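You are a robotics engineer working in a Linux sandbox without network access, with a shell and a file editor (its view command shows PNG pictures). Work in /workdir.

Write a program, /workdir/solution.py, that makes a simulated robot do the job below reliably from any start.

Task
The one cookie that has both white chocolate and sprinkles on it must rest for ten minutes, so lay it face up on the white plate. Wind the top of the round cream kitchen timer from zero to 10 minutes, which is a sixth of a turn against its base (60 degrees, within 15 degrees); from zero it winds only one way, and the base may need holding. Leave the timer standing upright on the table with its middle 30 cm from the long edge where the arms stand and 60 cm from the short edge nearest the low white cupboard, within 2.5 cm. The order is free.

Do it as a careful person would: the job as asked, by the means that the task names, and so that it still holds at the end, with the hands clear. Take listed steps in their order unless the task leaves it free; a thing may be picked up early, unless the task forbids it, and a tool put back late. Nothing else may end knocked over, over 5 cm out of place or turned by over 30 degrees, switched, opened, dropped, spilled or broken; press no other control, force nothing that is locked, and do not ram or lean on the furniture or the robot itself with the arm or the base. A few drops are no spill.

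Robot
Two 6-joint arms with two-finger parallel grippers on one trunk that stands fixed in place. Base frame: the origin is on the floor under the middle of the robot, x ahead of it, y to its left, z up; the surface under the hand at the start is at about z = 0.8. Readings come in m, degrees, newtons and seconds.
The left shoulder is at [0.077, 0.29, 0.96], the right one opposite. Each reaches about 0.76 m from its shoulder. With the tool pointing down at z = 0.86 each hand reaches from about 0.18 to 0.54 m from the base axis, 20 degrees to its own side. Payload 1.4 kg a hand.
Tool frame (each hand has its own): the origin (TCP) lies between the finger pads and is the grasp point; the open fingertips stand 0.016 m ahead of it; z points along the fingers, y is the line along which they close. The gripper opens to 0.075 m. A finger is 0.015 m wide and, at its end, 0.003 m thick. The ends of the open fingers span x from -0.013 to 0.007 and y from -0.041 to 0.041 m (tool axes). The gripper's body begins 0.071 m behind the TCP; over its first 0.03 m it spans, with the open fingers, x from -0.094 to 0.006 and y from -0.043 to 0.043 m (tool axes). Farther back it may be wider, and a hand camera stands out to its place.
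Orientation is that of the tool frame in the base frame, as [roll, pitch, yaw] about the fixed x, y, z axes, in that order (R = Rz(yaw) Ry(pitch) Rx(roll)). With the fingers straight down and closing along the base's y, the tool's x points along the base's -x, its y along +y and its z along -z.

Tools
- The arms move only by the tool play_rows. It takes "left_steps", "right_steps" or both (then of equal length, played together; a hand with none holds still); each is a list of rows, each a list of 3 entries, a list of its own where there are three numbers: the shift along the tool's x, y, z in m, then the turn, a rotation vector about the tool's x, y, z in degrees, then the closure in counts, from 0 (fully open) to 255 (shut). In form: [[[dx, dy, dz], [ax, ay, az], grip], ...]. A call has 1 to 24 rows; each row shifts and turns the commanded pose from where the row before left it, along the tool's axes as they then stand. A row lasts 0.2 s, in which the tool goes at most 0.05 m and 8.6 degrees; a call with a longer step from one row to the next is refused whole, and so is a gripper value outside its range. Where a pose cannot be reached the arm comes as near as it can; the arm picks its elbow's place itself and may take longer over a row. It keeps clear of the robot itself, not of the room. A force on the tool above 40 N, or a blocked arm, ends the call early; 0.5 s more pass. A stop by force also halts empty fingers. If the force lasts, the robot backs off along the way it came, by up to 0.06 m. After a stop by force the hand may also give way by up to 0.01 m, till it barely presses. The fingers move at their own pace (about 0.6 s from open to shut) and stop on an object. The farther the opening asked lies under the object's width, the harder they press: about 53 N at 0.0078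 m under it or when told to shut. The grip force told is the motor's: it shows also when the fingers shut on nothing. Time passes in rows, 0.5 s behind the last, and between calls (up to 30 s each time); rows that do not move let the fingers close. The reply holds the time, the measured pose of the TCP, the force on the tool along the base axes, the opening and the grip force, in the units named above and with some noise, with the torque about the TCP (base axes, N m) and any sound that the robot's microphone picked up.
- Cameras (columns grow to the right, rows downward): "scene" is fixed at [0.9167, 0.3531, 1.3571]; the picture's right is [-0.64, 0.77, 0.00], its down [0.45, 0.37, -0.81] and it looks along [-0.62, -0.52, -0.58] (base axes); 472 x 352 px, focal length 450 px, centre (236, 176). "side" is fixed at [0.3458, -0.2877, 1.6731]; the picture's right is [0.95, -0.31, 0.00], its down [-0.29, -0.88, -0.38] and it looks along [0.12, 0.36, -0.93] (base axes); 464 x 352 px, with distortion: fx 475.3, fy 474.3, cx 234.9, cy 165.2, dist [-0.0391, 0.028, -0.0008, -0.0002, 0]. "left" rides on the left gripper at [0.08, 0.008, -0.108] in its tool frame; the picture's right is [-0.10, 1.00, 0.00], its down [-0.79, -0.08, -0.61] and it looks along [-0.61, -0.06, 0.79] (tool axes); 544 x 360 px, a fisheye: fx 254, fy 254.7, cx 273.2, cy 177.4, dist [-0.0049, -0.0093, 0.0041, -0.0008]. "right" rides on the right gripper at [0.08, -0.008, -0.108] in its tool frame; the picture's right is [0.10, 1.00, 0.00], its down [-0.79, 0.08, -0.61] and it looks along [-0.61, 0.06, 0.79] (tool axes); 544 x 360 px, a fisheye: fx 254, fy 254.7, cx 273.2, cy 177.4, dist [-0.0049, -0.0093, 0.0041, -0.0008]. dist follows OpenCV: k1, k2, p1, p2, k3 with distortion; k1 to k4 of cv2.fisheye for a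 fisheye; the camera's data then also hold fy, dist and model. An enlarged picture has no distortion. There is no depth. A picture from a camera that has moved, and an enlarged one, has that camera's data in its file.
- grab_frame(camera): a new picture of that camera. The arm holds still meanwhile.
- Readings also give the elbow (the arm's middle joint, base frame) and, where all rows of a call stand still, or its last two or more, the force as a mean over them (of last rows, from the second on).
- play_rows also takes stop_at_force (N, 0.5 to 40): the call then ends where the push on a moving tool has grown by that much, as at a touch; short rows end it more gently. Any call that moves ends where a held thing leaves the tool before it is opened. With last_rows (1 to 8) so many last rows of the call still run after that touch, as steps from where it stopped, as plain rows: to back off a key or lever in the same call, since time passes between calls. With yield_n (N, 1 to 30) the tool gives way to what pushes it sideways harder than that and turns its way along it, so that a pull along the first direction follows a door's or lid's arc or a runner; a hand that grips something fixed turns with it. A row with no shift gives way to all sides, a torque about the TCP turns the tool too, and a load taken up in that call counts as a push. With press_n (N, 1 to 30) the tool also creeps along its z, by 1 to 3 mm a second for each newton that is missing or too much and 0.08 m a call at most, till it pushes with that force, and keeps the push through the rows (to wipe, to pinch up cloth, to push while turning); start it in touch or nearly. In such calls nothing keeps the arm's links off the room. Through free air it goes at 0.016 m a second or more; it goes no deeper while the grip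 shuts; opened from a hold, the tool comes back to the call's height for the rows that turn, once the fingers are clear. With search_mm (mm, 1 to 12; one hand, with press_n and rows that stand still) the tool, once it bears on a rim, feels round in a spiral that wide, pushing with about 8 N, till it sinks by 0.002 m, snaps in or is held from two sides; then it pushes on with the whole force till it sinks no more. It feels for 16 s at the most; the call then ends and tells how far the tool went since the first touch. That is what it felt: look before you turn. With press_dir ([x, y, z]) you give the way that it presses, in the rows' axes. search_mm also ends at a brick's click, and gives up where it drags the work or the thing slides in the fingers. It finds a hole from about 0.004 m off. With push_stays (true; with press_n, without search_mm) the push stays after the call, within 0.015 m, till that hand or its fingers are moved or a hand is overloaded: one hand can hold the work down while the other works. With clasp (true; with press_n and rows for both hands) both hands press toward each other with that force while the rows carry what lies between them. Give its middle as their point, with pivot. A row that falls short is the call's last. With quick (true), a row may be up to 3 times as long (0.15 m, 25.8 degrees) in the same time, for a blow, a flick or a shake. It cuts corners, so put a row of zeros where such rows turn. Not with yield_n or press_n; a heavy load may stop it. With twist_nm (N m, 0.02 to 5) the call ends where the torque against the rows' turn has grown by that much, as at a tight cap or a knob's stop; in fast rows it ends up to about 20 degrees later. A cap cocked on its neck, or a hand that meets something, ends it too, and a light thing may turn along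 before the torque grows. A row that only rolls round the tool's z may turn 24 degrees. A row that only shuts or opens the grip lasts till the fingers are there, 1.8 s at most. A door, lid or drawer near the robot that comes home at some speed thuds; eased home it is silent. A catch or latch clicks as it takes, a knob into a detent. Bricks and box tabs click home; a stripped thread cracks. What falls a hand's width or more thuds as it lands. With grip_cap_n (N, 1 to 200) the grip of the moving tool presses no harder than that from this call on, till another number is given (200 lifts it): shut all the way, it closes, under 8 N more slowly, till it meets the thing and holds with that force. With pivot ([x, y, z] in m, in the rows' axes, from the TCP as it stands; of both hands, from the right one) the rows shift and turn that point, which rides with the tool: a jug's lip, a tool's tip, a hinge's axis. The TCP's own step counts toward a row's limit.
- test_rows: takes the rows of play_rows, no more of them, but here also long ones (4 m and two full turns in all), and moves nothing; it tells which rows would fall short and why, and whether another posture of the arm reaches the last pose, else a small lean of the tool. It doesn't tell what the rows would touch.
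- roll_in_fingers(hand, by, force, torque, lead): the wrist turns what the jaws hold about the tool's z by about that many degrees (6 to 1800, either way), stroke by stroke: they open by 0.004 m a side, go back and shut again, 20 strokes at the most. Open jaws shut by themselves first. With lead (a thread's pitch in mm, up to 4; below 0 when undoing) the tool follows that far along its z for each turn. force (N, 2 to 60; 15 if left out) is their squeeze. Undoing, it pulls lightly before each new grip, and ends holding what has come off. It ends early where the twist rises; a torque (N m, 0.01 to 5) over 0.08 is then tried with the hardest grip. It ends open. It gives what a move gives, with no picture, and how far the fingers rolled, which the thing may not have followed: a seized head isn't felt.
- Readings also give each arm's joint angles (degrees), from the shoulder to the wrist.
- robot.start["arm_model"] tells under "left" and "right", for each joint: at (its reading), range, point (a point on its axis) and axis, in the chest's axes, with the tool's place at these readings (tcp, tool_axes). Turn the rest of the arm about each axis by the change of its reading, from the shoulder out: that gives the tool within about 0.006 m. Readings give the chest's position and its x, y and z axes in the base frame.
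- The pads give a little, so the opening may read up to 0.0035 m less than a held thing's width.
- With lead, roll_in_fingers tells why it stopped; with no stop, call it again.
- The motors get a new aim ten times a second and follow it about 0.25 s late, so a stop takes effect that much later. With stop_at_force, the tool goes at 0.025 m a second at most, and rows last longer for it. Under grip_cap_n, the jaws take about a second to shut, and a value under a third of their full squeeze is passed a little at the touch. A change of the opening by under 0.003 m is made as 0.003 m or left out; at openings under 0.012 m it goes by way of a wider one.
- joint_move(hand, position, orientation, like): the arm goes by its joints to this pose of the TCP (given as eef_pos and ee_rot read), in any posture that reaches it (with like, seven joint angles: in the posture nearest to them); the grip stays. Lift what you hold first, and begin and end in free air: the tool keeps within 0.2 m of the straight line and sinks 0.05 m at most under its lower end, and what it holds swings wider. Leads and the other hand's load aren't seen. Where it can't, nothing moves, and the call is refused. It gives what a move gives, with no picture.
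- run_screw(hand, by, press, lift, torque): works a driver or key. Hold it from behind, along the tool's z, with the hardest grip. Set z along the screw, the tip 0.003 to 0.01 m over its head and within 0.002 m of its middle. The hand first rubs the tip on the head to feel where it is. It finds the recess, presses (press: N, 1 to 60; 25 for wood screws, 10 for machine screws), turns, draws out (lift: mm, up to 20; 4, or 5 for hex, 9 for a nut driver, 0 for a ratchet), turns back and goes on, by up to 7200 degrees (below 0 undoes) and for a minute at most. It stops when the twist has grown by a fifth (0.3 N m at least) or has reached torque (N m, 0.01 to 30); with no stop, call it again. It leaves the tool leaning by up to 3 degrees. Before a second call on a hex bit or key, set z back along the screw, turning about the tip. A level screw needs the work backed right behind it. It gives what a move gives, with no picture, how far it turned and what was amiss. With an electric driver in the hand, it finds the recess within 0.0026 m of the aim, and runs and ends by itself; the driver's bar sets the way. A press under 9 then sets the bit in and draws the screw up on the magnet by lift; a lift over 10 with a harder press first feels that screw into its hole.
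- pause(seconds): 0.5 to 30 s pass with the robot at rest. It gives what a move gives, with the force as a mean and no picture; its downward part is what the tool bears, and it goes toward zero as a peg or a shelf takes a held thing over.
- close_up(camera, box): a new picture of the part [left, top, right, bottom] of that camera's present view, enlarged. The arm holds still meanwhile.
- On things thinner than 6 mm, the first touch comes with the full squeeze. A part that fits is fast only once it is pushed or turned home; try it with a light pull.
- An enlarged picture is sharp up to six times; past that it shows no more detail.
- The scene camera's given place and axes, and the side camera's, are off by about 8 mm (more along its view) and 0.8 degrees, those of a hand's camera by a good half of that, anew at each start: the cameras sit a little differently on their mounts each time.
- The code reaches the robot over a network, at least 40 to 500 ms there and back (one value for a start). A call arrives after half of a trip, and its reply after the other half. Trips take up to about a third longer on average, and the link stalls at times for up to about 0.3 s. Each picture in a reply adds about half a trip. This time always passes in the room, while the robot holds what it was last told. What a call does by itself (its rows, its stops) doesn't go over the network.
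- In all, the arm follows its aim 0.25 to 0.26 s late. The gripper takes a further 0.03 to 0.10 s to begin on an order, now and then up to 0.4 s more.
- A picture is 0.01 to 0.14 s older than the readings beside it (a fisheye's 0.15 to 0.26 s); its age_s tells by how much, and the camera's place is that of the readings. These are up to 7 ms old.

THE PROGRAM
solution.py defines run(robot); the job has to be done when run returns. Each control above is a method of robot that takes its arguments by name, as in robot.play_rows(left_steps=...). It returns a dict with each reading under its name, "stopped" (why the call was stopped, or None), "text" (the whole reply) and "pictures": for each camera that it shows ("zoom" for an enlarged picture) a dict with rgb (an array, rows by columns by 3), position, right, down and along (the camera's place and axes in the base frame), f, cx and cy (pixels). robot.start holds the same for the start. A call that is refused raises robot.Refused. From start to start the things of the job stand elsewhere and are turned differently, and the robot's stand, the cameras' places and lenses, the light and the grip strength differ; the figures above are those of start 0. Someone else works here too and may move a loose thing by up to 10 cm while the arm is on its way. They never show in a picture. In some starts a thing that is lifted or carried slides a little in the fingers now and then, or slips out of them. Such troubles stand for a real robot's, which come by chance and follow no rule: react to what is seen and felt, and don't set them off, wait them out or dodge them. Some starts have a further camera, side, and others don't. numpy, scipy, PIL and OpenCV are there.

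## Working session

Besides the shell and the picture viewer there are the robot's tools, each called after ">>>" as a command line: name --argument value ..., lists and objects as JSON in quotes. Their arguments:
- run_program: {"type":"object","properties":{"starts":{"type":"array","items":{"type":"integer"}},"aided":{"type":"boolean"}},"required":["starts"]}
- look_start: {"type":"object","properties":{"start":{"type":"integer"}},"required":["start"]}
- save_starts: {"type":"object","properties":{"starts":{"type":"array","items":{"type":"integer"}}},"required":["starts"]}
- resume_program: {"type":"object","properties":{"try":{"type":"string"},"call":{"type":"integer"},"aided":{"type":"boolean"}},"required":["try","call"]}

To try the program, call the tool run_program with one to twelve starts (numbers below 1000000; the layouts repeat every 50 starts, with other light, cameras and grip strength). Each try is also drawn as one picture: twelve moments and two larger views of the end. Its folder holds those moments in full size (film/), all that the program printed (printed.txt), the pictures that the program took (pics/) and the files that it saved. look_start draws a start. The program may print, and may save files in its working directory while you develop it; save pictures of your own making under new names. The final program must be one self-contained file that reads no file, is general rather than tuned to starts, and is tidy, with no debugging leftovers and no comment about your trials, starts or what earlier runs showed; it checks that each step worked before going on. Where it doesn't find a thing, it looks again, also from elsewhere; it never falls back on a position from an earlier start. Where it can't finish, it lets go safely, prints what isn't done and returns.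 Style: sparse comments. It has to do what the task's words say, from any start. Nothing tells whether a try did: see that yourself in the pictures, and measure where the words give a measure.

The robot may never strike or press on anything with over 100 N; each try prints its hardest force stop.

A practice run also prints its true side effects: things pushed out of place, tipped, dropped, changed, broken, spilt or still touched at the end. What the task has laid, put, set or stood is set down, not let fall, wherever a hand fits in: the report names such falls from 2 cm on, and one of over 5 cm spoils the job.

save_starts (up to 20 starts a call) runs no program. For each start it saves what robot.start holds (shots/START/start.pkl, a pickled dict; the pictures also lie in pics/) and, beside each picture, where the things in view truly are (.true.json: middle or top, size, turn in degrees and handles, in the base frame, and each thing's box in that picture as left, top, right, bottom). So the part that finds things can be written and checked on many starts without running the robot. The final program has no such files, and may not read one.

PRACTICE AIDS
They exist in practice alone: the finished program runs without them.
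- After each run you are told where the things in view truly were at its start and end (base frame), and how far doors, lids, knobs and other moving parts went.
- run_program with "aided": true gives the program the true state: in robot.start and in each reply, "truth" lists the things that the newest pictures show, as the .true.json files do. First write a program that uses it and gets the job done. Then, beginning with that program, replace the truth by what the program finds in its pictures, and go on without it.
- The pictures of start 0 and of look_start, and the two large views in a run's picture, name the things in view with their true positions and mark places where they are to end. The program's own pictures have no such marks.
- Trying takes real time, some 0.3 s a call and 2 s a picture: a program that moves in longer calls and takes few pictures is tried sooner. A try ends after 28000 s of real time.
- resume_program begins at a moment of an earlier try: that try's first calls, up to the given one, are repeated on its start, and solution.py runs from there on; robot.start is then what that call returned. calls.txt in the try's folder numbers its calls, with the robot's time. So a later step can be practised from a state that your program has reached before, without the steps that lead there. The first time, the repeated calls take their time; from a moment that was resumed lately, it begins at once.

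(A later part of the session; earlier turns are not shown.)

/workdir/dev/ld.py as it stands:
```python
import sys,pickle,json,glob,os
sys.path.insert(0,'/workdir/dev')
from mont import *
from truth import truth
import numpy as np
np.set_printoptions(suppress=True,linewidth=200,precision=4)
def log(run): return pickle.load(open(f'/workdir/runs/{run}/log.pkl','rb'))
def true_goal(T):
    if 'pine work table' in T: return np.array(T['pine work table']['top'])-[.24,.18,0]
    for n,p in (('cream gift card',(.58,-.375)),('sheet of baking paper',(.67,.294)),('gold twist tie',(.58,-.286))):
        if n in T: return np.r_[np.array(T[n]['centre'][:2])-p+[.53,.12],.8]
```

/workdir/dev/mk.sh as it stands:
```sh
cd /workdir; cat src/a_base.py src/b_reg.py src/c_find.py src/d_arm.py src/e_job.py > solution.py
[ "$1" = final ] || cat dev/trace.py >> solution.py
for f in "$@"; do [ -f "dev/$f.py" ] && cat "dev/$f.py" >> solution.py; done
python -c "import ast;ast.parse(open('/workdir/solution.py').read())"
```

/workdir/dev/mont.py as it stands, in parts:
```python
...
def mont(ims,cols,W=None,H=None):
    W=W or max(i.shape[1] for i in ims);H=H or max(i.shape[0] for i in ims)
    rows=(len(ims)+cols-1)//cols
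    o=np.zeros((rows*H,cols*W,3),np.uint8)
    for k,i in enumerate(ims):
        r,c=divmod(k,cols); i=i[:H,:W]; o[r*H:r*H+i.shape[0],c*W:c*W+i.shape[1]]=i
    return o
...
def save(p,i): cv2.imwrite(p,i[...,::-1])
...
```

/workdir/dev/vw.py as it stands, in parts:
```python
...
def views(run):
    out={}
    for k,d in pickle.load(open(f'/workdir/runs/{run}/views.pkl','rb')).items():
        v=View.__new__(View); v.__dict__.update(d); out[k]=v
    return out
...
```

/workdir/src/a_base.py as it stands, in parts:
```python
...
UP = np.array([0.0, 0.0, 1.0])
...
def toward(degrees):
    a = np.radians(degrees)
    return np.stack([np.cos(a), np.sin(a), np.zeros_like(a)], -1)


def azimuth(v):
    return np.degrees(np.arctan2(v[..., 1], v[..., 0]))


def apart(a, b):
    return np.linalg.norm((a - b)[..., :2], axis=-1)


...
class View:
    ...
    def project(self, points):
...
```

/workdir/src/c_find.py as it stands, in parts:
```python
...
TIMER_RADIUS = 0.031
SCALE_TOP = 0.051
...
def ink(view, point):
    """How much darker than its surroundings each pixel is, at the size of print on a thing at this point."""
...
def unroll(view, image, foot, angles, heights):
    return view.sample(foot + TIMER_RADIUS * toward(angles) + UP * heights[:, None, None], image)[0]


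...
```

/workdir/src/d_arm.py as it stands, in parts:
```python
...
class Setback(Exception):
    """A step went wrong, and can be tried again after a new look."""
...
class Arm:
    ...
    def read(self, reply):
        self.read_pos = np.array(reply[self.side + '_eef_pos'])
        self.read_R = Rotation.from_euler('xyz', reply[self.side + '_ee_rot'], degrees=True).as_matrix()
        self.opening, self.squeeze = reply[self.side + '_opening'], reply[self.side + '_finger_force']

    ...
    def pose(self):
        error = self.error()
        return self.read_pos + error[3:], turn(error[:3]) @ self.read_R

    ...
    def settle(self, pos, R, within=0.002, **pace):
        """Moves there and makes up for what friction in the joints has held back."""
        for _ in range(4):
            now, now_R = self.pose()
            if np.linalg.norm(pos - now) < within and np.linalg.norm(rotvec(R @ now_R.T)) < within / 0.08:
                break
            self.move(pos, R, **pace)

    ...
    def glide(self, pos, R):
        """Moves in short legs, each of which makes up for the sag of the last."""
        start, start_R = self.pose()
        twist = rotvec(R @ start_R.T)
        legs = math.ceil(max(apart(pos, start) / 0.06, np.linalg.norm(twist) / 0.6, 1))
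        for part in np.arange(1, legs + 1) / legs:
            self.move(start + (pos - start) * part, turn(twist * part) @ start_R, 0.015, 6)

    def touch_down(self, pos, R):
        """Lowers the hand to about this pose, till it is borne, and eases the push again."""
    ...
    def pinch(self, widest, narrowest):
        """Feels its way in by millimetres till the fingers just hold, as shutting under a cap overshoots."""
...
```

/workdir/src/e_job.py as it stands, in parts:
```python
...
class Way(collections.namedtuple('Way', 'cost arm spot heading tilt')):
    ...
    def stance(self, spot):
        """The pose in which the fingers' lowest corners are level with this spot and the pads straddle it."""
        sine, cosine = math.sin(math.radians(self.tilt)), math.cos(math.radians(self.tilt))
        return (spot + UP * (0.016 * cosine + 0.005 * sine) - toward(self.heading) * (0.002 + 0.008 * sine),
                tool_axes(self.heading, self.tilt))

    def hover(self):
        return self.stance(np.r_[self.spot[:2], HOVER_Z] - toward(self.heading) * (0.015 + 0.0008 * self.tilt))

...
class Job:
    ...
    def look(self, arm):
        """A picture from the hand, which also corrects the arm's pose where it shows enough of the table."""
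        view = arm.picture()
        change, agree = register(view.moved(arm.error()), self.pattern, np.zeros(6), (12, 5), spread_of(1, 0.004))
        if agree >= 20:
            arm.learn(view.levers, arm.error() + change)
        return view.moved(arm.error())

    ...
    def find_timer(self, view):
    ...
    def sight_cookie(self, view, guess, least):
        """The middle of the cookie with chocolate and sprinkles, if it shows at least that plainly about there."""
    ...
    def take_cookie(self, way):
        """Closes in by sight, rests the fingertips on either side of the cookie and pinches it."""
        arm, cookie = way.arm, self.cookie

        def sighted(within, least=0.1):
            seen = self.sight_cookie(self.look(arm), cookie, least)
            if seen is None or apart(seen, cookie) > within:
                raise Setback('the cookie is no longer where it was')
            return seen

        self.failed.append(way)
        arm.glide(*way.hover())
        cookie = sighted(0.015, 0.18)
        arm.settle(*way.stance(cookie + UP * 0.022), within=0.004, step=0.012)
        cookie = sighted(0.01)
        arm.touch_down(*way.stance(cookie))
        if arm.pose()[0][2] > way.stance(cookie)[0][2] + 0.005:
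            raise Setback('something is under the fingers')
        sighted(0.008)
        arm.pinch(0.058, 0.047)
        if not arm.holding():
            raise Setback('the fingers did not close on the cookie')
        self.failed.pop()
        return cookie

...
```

```bash
cd /workdir && sed -n 272,287p runs/045_start14/trace.txt | cut -c1-200; grep -h "survey" runs/04[2-7]*/trace.txt | cut -c20-200 | sort | uniq | head -50
```

```text
188 303.8   take_cookie(W(left c3.4 [502.7, 46.0, 800.0] h-30 t46)) !! Setback('the cookie is no longer where it was')
188 303.8     glide(left, [451.0, 75.7, 899.7], R(h-29.8 t46.0 r0.0))
188 303.8       move(left, [240.3, 332.1, 960.8], R(h-3.5 t7.7 r-2.0), 0.015, 6) @ ([240.7, 336.1, 962.1] R(h-3.8 t6.9 r-1.6)) o74.6/0.0 f[4.4, 3.0, 3.1]
189 315.0       move(left, [275.4, 289.4, 950.7], R(h-7.9 t14.2 r-3.0), 0.015, 6) @ ([275.1, 289.7, 952.0] R(h-8.0 t14.6 r-2.9)) o74.6/0.0 f[0.3, 1.4, 1.1]
190 316.5       move(left, [310.6, 246.6, 940.5], R(h-12.4 t20.6 r-3.4), 0.015, 6) @ ([311.2, 245.5, 942.1] R(h-12.4 t21.3 r-3.9)) o74.6/0.0 f[-0.7, 0.2, 1.1]
191 317.9       move(left, [345.7, 203.9, 930.3], R(h-16.8 t27.0 r-3.3), 0.015, 6) @ ([343.8, 203.2, 927.4] R(h-16.7 t26.3 r-3.5)) o74.6/0.1 f[2.4, 0.6, 2.4]
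192 319.6       move(left, [380.8, 161.2, 920.1], R(h-21.3 t33.4 r-2.7), 0.015, 6) @ ([378.2, 163.3, 917.9] R(h-21.1 t32.9 r-2.6)) o74.6/0.1 f[0.8, 0.2, -1.2]
193 321.0       move(left, [415.9, 118.4, 909.9], R(h-25.6 t39.7 r-1.6), 0.015, 6) @ ([416.8, 117.3, 912.1] R(h-25.7 t39.9 r-1.8)) o74.6/0.1 f[4.1, -0.2, 0.2]
194 322.7       move(left, [451.0, 75.7, 899.7], R(h-29.8 t46.0 r-0.0), 0.015, 6) @ ([451.9, 77.0, 900.6] R(h-29.6 t45.9 r0.3)) o74.6/0.1 f[-4.1, 2.6, -0.1]
195 324.2     look(left) -> V36 err [-5.5, -6.3, 14.6] rest [0.6, -0.8, 3.9] n11
196 324.2     sight_cookie(V36, [502.7, 46.0, 800.0], 0.180) -> [503.7, 44.0, 800.0]
197 324.2     settle(left, [497.0, 47.9, 836.7], R(h-29.8 t46.0 r0.0))
197 324.2       move(left, [497.0, 47.9, 836.7], R(h-29.8 t46.0 r0.0)) @ ([498.1, 49.6, 837.3] R(h-29.7 t46.0 r0.5)) o74.6/0.2 f[-4.2, 3.5, 1.5]
198 328.6     look(left) -> V37 err [-4.4, -7.6, 20.2] rest [0.6, -0.8, 3.9] n11
199 328.6     sight_cookie(V37, [503.7, 44.0, 800.0], 0.100) -> [509.7, 32.0, 800.0]
200 328.6 park(left)
goal [477.0, 120.5, 800.0] offs [[-0.4, 2.3, -3.7, 5.4, -2.2, 2.9], [-0.7, 1.2, -1.9, 3.9, -1.5, -1.7]]
goal [477.0, 167.3, 800.0] offs [[-0.0, 0.4, -0.9, 1.9, 0.2, 2.2], [0.4, 2.2, -3.1, 5.0, 2.8, 2.4]]
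goal [478.5, 168.8, 800.0] offs [[0.2, -0.2, -0.2, 0.9, 0.7, 1.8], [-0.2, 1.5, -2.1, 3.7, 1.3, 0.9]]
goal [478.5, 170.0, 800.0] offs [[0.2, 0.5, -1.0, 2.1, -0.3, -1.0], [0.5, 0.6, -1.2, 1.8, 0.8, -2.1]]
goal [478.6, 168.2, 800.0] offs [[1.0, 1.3, -2.3, 3.1, 1.6, 3.5], [-0.9, -0.4, -0.0, 0.5, -2.2, 1.3]]
goal [478.9, 216.8, 800.0] offs [[-0.4, 1.5, -2.2, 3.3, -1.0, -1.3], [-0.3, 1.9, -2.6, 4.5, 0.8, -2.3]]
goal [480.0, 168.5, 800.0] offs [[0.9, 0.2, -0.9, 0.9, 1.4, -3.8], [-0.5, 0.0, -0.4, 0.3, -1.2, -0.8]]
goal [481.5, 169.7, 800.0] offs [[1.4, 1.7, -2.5, 3.4, 2.1, 2.9], [0.7, -2.7, 2.9, -3.1, 0.7, 0.9]]
goal [481.5, 170.0, 800.0] offs [[-0.3, -0.6, 0.4, -0.8, 0.3, 3.6], [0.2, -1.0, 0.9, -1.0, 0.3, 5.0]]
goal [483.5, 120.2, 800.0] offs [[-0.3, -0.6, 0.1, -0.4, -1.2, -1.6], [-0.0, -0.8, 0.4, -0.9, -0.7, 1.0]]
goal [483.5, 222.8, 800.0] offs [[-1.7, -1.0, 0.7, -1.4, -2.7, 3.5], [0.4, -0.3, 0.3, 0.1, 0.5, 2.5]]
goal [487.1, 220.8, 800.0] offs [[-0.3, -1.6, 1.4, -3.0, -0.7, -2.0], [0.6, -2.9, 3.1, -5.0, 0.2, 2.8]]
goal [523.5, 122.0, 800.0] offs [[-0.3, 0.1, -0.2, 1.6, -0.7, 0.6], [-1.3, 2.5, -3.1, 5.2, -2.0, -0.2]]
goal [526.5, 216.5, 800.0] offs [[1.5, 0.8, -1.2, 3.1, 2.4, -3.3], [-0.1, 1.0, -1.8, 3.1, 0.5, -2.2]]
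goal [526.5, 218.0, 800.0] offs [[1.5, 0.9, -1.3, 3.1, 2.5, -3.2], [-0.1, 1.0, -1.8, 3.1, 0.5, -2.2]]
goal [527.0, 119.1, 800.0] offs [[0.4, 2.2, -3.2, 4.5, -0.7, 0.5], [0.1, -0.7, 0.5, -0.0, -0.2, -1.2]]
goal [527.0, 119.1, 800.0] offs [[0.4, 2.2, -3.2, 4.5, -0.7, 0.5], [0.1, -0.7, 0.6, -0.0, -0.2, -1.2]]
goal [528.0, 117.5, 800.0] offs [[0.6, 0.2, -0.9, 2.0, 1.1, -0.1], [0.8, 2.0, -3.1, 4.2, 2.7, -2.0]]
goal [528.0, 174.6, 800.0] offs [[0.2, 1.7, -2.1, 3.3, -0.5, 0.1], [0.7, -2.4, 2.9, -3.3, -0.1, -1.0]]
goal [528.0, 174.6, 800.0] offs [[0.3, 1.8, -2.4, 3.4, -0.4, 0.2], [0.8, -2.4, 3.0, -3.3, -0.1, -0.9]]
goal [529.5, 117.5, 800.0] offs [[0.6, -0.0, -0.6, 1.0, 0.3, -3.4], [-0.7, 1.0, -1.6, 2.1, -1.2, -0.2]]
goal [529.5, 168.5, 800.0] offs [[0.0, 1.5, -2.6, 2.9, -1.0, 1.0], [-0.7, -0.7, 0.3, 0.1, -1.7, -0.7]]
goal [529.5, 173.0, 800.0] offs [[0.1, 2.8, -3.3, 4.2, -0.3, 0.6], [-0.1, 1.4, -1.2, 2.3, -0.1, -3.0]]
goal [529.5, 219.5, 800.0] offs [[-1.5, 0.7, -1.5, 2.1, -3.9, 1.8], [0.9, -0.4, 0.0, 0.2, 1.5, -0.1]]
goal [531.0, 219.5, 800.0] offs [[0.1, -0.9, 0.5, -1.0, 1.0, 0.9], [0.1, 0.9, -1.7, 1.7, 0.1, -1.8]]
goal [532.5, 170.0, 800.0] offs [[-1.1, -1.3, 0.7, -1.3, -1.6, 1.5], [0.1, -0.1, -0.3, 0.2, 0.4, -0.5]]
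goal [534.0, 170.0, 800.0] offs [[-0.4, -0.8, 0.2, -0.6, -0.9, -1.0], [0.4, -0.6, 0.2, -0.7, 1.2, 2.0]]
goal [535.5, 171.5, 800.0] offs [[0.1, -0.5, 0.1, -0.8, 0.0, 1.7], [-0.2, -1.9, 1.7, -2.7, -2.2, -2.2]]
goal [574.5, 168.5, 800.0] offs [[-0.0, 1.3, -2.1, 4.1, -0.8, 0.7], [0.4, 2.2, -3.5, 5.1, 1.4, -2.3]]
goal [574.6, 167.5, 800.0] offs [[-0.1, 1.4, -2.2, 4.3, -0.8, 0.6], [0.4, 2.1, -3.3, 5.0, 1.5, -2.4]]
goal [576.0, 119.0, 800.0] offs [[-0.2, 1.4, -2.3, 3.2, -0.3, 5.0], [-0.5, 0.0, -0.6, 1.7, -0.7, 2.1]]
goal [577.5, 168.5, 800.0] offs [[0.3, -0.9, 0.7, -0.1, 0.8, -1.6], [-0.2, 1.7, -2.7, 3.9, 0.9, 0.3]]
goal [579.0, 120.5, 800.0] offs [[-0.1, -1.1, 0.7, -0.8, 0.2, -0.6], [-1.1, 2.2, -3.4, 4.0, -1.2, 1.3]]
goal [582.0, 169.1, 800.0] offs [[-0.1, -1.8, 1.3, -2.0, 0.1, 0.5], [-0.2, 0.0, -0.9, 0.1, -0.6, 0.1]]
goal [582.0, 170.0, 800.0] offs [[0.4, -0.4, -0.1, 0.3, 0.9, 0.1], [0.0, -0.2, -0.2, -0.1, -0.6, -2.2]]
goal [582.5, 118.1, 800.0] offs [[0.5, 0.8, -1.8, 1.9, 0.3, -0.6], [-0.0, -1.3, 0.9, -1.2, -0.3, 0.2]]
goal [583.5, 117.5, 800.0] offs [[0.5, 0.8, -1.8, 1.9, 0.3, -0.6], [-0.0, -1.4, 1.0, -1.3, -0.3, 0.3]]
goal [583.5, 117.5, 800.0] offs [[0.5, 0.8, -1.8, 1.9, 0.3, -0.6], [-0.1, -1.3, 0.9, -1.2, -0.3, 0.2]]
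goal [583.5, 170.0, 800.0] offs [[-1.1, -1.0, 0.8, -1.5, -2.6, -4.0], [0.6, -1.0, 0.8, -1.5, 0.3, -1.2]]
goal [586.9, 217.4, 800.0] offs [[-0.7, -3.5, 3.9, -5.2, 0.6, -0.5], [-0.5, 1.9, -2.7, 2.9, 0.0, -1.4]]
goal [586.9, 217.4, 800.0] offs [[-0.7, -3.7, 4.2, -5.3, 0.6, -0.6], [-0.6, 1.9, -2.6, 2.8, -0.0, -1.5]]
goal [586.9, 217.4, 800.0] offs [[-0.8, -3.7, 4.2, -5.3, 0.6, -0.7], [-0.5, 1.9, -2.7, 2.9, -0.0, -1.4]]
```

```bash
cd /workdir && python - <<'EOF'
s=open('src/e_job.py').read()
a=s.index("        arm, cookie = way.arm, self.cookie\n"); b=s.index("        arm.pinch(0.058")
s=s[:a]+'''        arm, across = way.arm, toward(way.heading + 90)

        def sighted(least=0.1, within=0.025):
            seen = self.sight_cookie(self.look(arm), self.cookie, least)
            if seen is None or apart(seen, self.cookie) > within:
                raise Setback('the cookie is no longer where it was')
            return seen

        self.failed.append(way)
        arm.glide(*way.hover())
        # The hand sees it at a slant, which tells its bearing well and its distance badly.
        cookie = self.cookie + across * (across @ (sighted(0.18, 0.018) - self.cookie))
        arm.settle(*way.stance(cookie + UP * 0.022), within=0.004, step=0.012)
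        sighted()
        arm.touch_down(*way.stance(cookie))
        sighted()
        if arm.pose()[0][2] > way.stance(cookie)[0][2] + 0.005:
            raise Setback('something is under the fingers')
'''+s[b:]
open('src/e_job.py','w').write(s)
EOF
cat > dev/t_tm2.py <<'EOF'
import re,glob,sys,numpy as np
# scene fits of the timer: best likeness per find_timer call
for f in sorted(sum((glob.glob(f'runs/{p}_*/trace.txt') for p in sys.argv[1:]),[])):
    lines=open(f).read().split('\n'); out=[]
    for i,line in enumerate(lines):
        if 'find_timer(' in line:
            j=i+1; fits=[]
            while j<len(lines) and ('sight_timer' in lines[j] or 'fit_timer' in lines[j]):
                m=re.search(r'fit_timer\((V\d+).*-> \((\S+)',lines[j])
                if m: fits.append((float(m[2]),m[1]))
                j+=1
            if fits: out.append('%.2f'%max(fits)[0]+('(%s)'%max(fits)[1] if max(fits)[0]<0.55 else ''))
    print(f.split('/')[1],' '.join(out))
EOF
python dev/t_tm2.py 042 043 044 045 046 047
```

```text
042_start3 0.74 0.80 0.79 0.35(V31) 0.79 0.81 0.79 0.81
042_start4 0.73 0.72 0.55(V22) 0.55(V28) 0.72
042_start5 0.77 0.80 0.80 0.78
042_start6 0.79 0.77 0.77 0.51(V51)
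042_start7 0.74 0.75 0.74 0.78
042_start8 0.74 0.77 0.82 0.81 0.69
043_start10 0.80 0.80 0.71 0.69 0.77
043_start11 0.67 0.69 0.68 0.70
043_start12 0.52(V7) 0.69 0.55 0.55(V34) 0.54(V40) 0.79
043_start13 0.75 0.74 0.74 0.79
043_start14 0.77 0.81 0.79 0.81 0.81 0.81 0.81 0.80 0.80 0.80 0.80
043_start15 0.73 0.76 0.76 0.77 0.78
043_start16 0.78 0.81 0.82 0.52(V36)
043_start17 0.65 0.73 0.83 0.83 0.79
043_start18 0.61 0.57 0.61 0.76 0.76 0.77
043_start19 0.64 0.60 0.60 0.65
043_start20 0.78 0.74 0.73 0.80
043_start9 0.74 0.73 0.72 0.70
044_start14 0.78 0.79 0.79 0.78 0.50(V46) 0.55(V55) 0.56 0.70 0.53(V87) 0.72 0.77
044_start18 0.54(V7) 0.58 0.65 0.65 0.79
044_start21 0.76 0.83 0.83 0.85
044_start22 0.72 0.75 0.75 0.79 0.75 0.75
044_start23 0.77 0.79 0.79 0.75 0.76 0.77
044_start24 0.79 0.83 0.83 0.60
044_start25 0.77 0.77 0.71 0.79 0.79 0.76 0.76 0.76
044_start26 0.50(V7) 0.54(V12) 0.75 0.75 0.78 0.77 0.78
045_start14 0.79 0.79 0.79 0.79 0.79 0.79 0.79 0.79 0.79 0.80 0.78 0.80
045_start22 0.73 0.75 0.74 0.75 0.74 0.74
045_start27 0.64 0.34(V22) 0.41(V29) 0.77 0.73 0.72 0.73 0.74
045_start28 0.82 0.80 0.79 0.84
046_start27 0.67 0.62 0.68 0.68 0.72 0.69 0.73 0.47(V71) 0.74 0.73 0.68 0.78 0.65 0.74
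046_start28 0.82 0.79 0.84 0.80 0.84 0.79 0.83 0.79 0.84 0.79 0.83 0.79
046_start29 0.73 0.74 0.78 0.72 0.77 0.77 0.77 0.77 0.77 0.75 0.75 0.76 0.55(V136)
046_start30 0.76 0.79 0.76 0.79 0.76 0.79 0.75 0.79 0.76 0.79 0.72 0.81
046_start31 0.77 0.51(V18) 0.79 0.58 0.80 0.69 0.79 0.73 0.82 0.76 0.81 0.76
046_start32 0.81 0.78 0.80 0.78 0.79 0.77 0.79 0.78 0.79 0.79 0.77 0.78
047_start27 0.65 0.62 0.71 0.77 0.46(V44) 0.77 0.62 0.77 0.73 0.76 0.73
047_start29 0.74 0.78 0.74 0.78 0.73 0.77 0.75 0.77 0.77 0.77
047_start33 0.77 0.79 0.83 0.80 0.82 0.74 0.82 0.80 0.81 0.79 0.82
047_start34 0.75 0.72 0.75 0.78 0.77 0.79 0.78 0.78 0.79 0.78 0.80
047_start35 0.74 0.79 0.79 0.80 0.76 0.82 0.74 0.81 0.73 0.81 0.76 0.81
047_start36 0.77 0.74 0.70 0.73 0.72 0.73 0.72 0.73 0.72 0.73
```

```bash
cd /workdir && cat > dev/t_tm3.py <<'EOF'
exec(open('/workdir/dev/vw.py').read())
import re
cases=[('042_start3',31),('045_start27',16),('045_start27',29),('046_start27',71),('047_start27',44),('044_start26',7),('042_start6',51),('044_start14',46),('046_start31',18),('043_start16',36),('043_start12',7),('045_start22',7)]
ims=[]
for run,k in cases:
    z=views(run)[k]; txt=open(f'runs/{run}/trace.txt').read()
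    m=re.search(r'fit_timer\(V%d, (\[.*?\]), (\S+)\) -> \((\S+) (\[.*\])'%k,txt)
    foot=np.array(eval(m[4]))/1000
    im=z.rgb.copy()
    for h in (0,0.051):
        for q in z.project(foot+TIMER_RADIUS*toward(np.arange(0,360,15.))+UP*h): cv2.circle(im,tuple(int(a) for a in q),1,(255,0,0),-1)
    im=cv2.resize(im,(400,int(400*im.shape[0]/im.shape[1])))[:320]
    angles=azimuth(z.pos-foot)+np.arange(-52,53)
    st=unroll(z,ink(z,foot),foot,angles,SCALE_TOP-0.0005*(np.arange(40)+.5))
    st=cv2.resize((255*st/0.71).clip(0,255).astype(np.uint8),(400,120)); 
    im=np.vstack([np.pad(im,((0,320-len(im)),(0,0),(0,0))),np.dstack([st]*3)])
    ims.append(lab(im,f'{run} V{k} {m[3]}'))
save('view/tm.png',mont(ims,4))
EOF
python dev/t_tm3.py
```

```text
(no output)
```

View /workdir/view/tm.png

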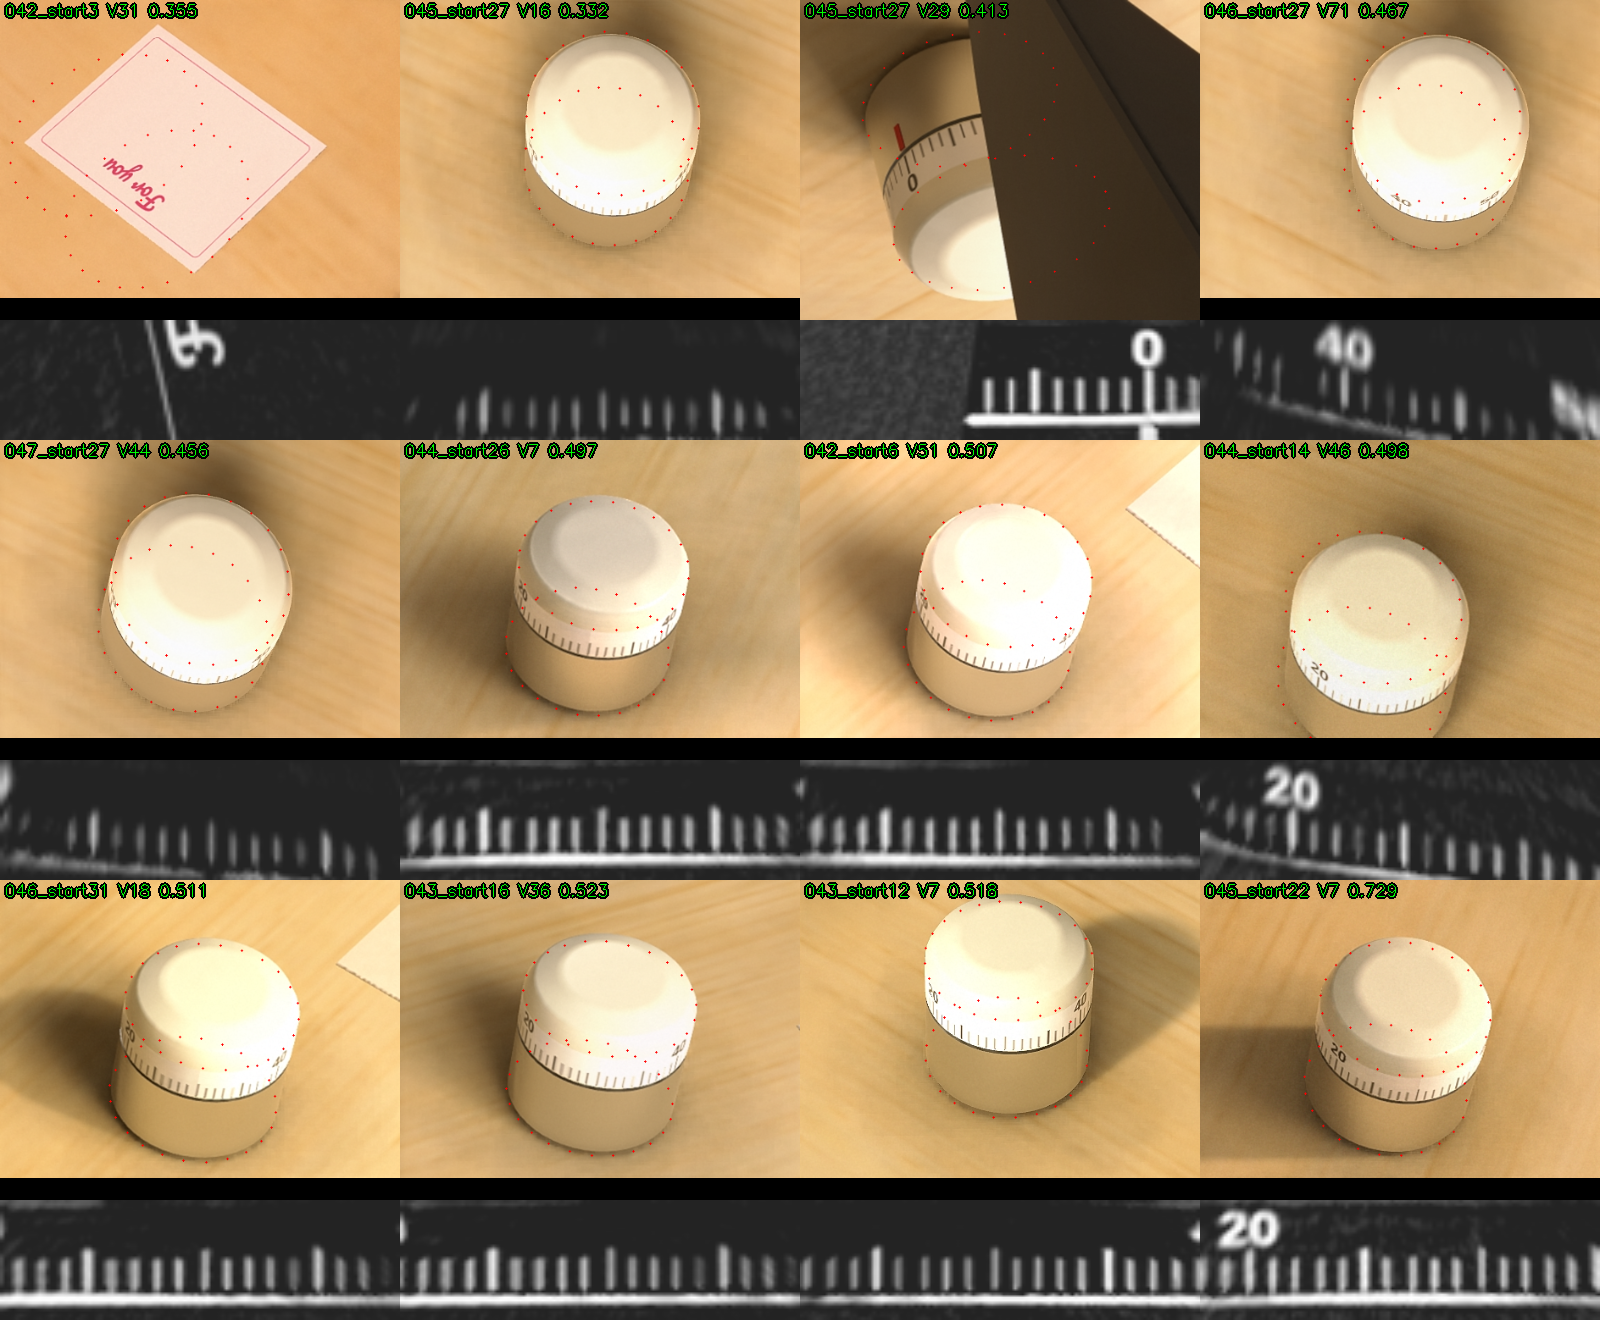

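```bash
cd /workdir && sh dev/mk.sh
```

```text
(no output)
```

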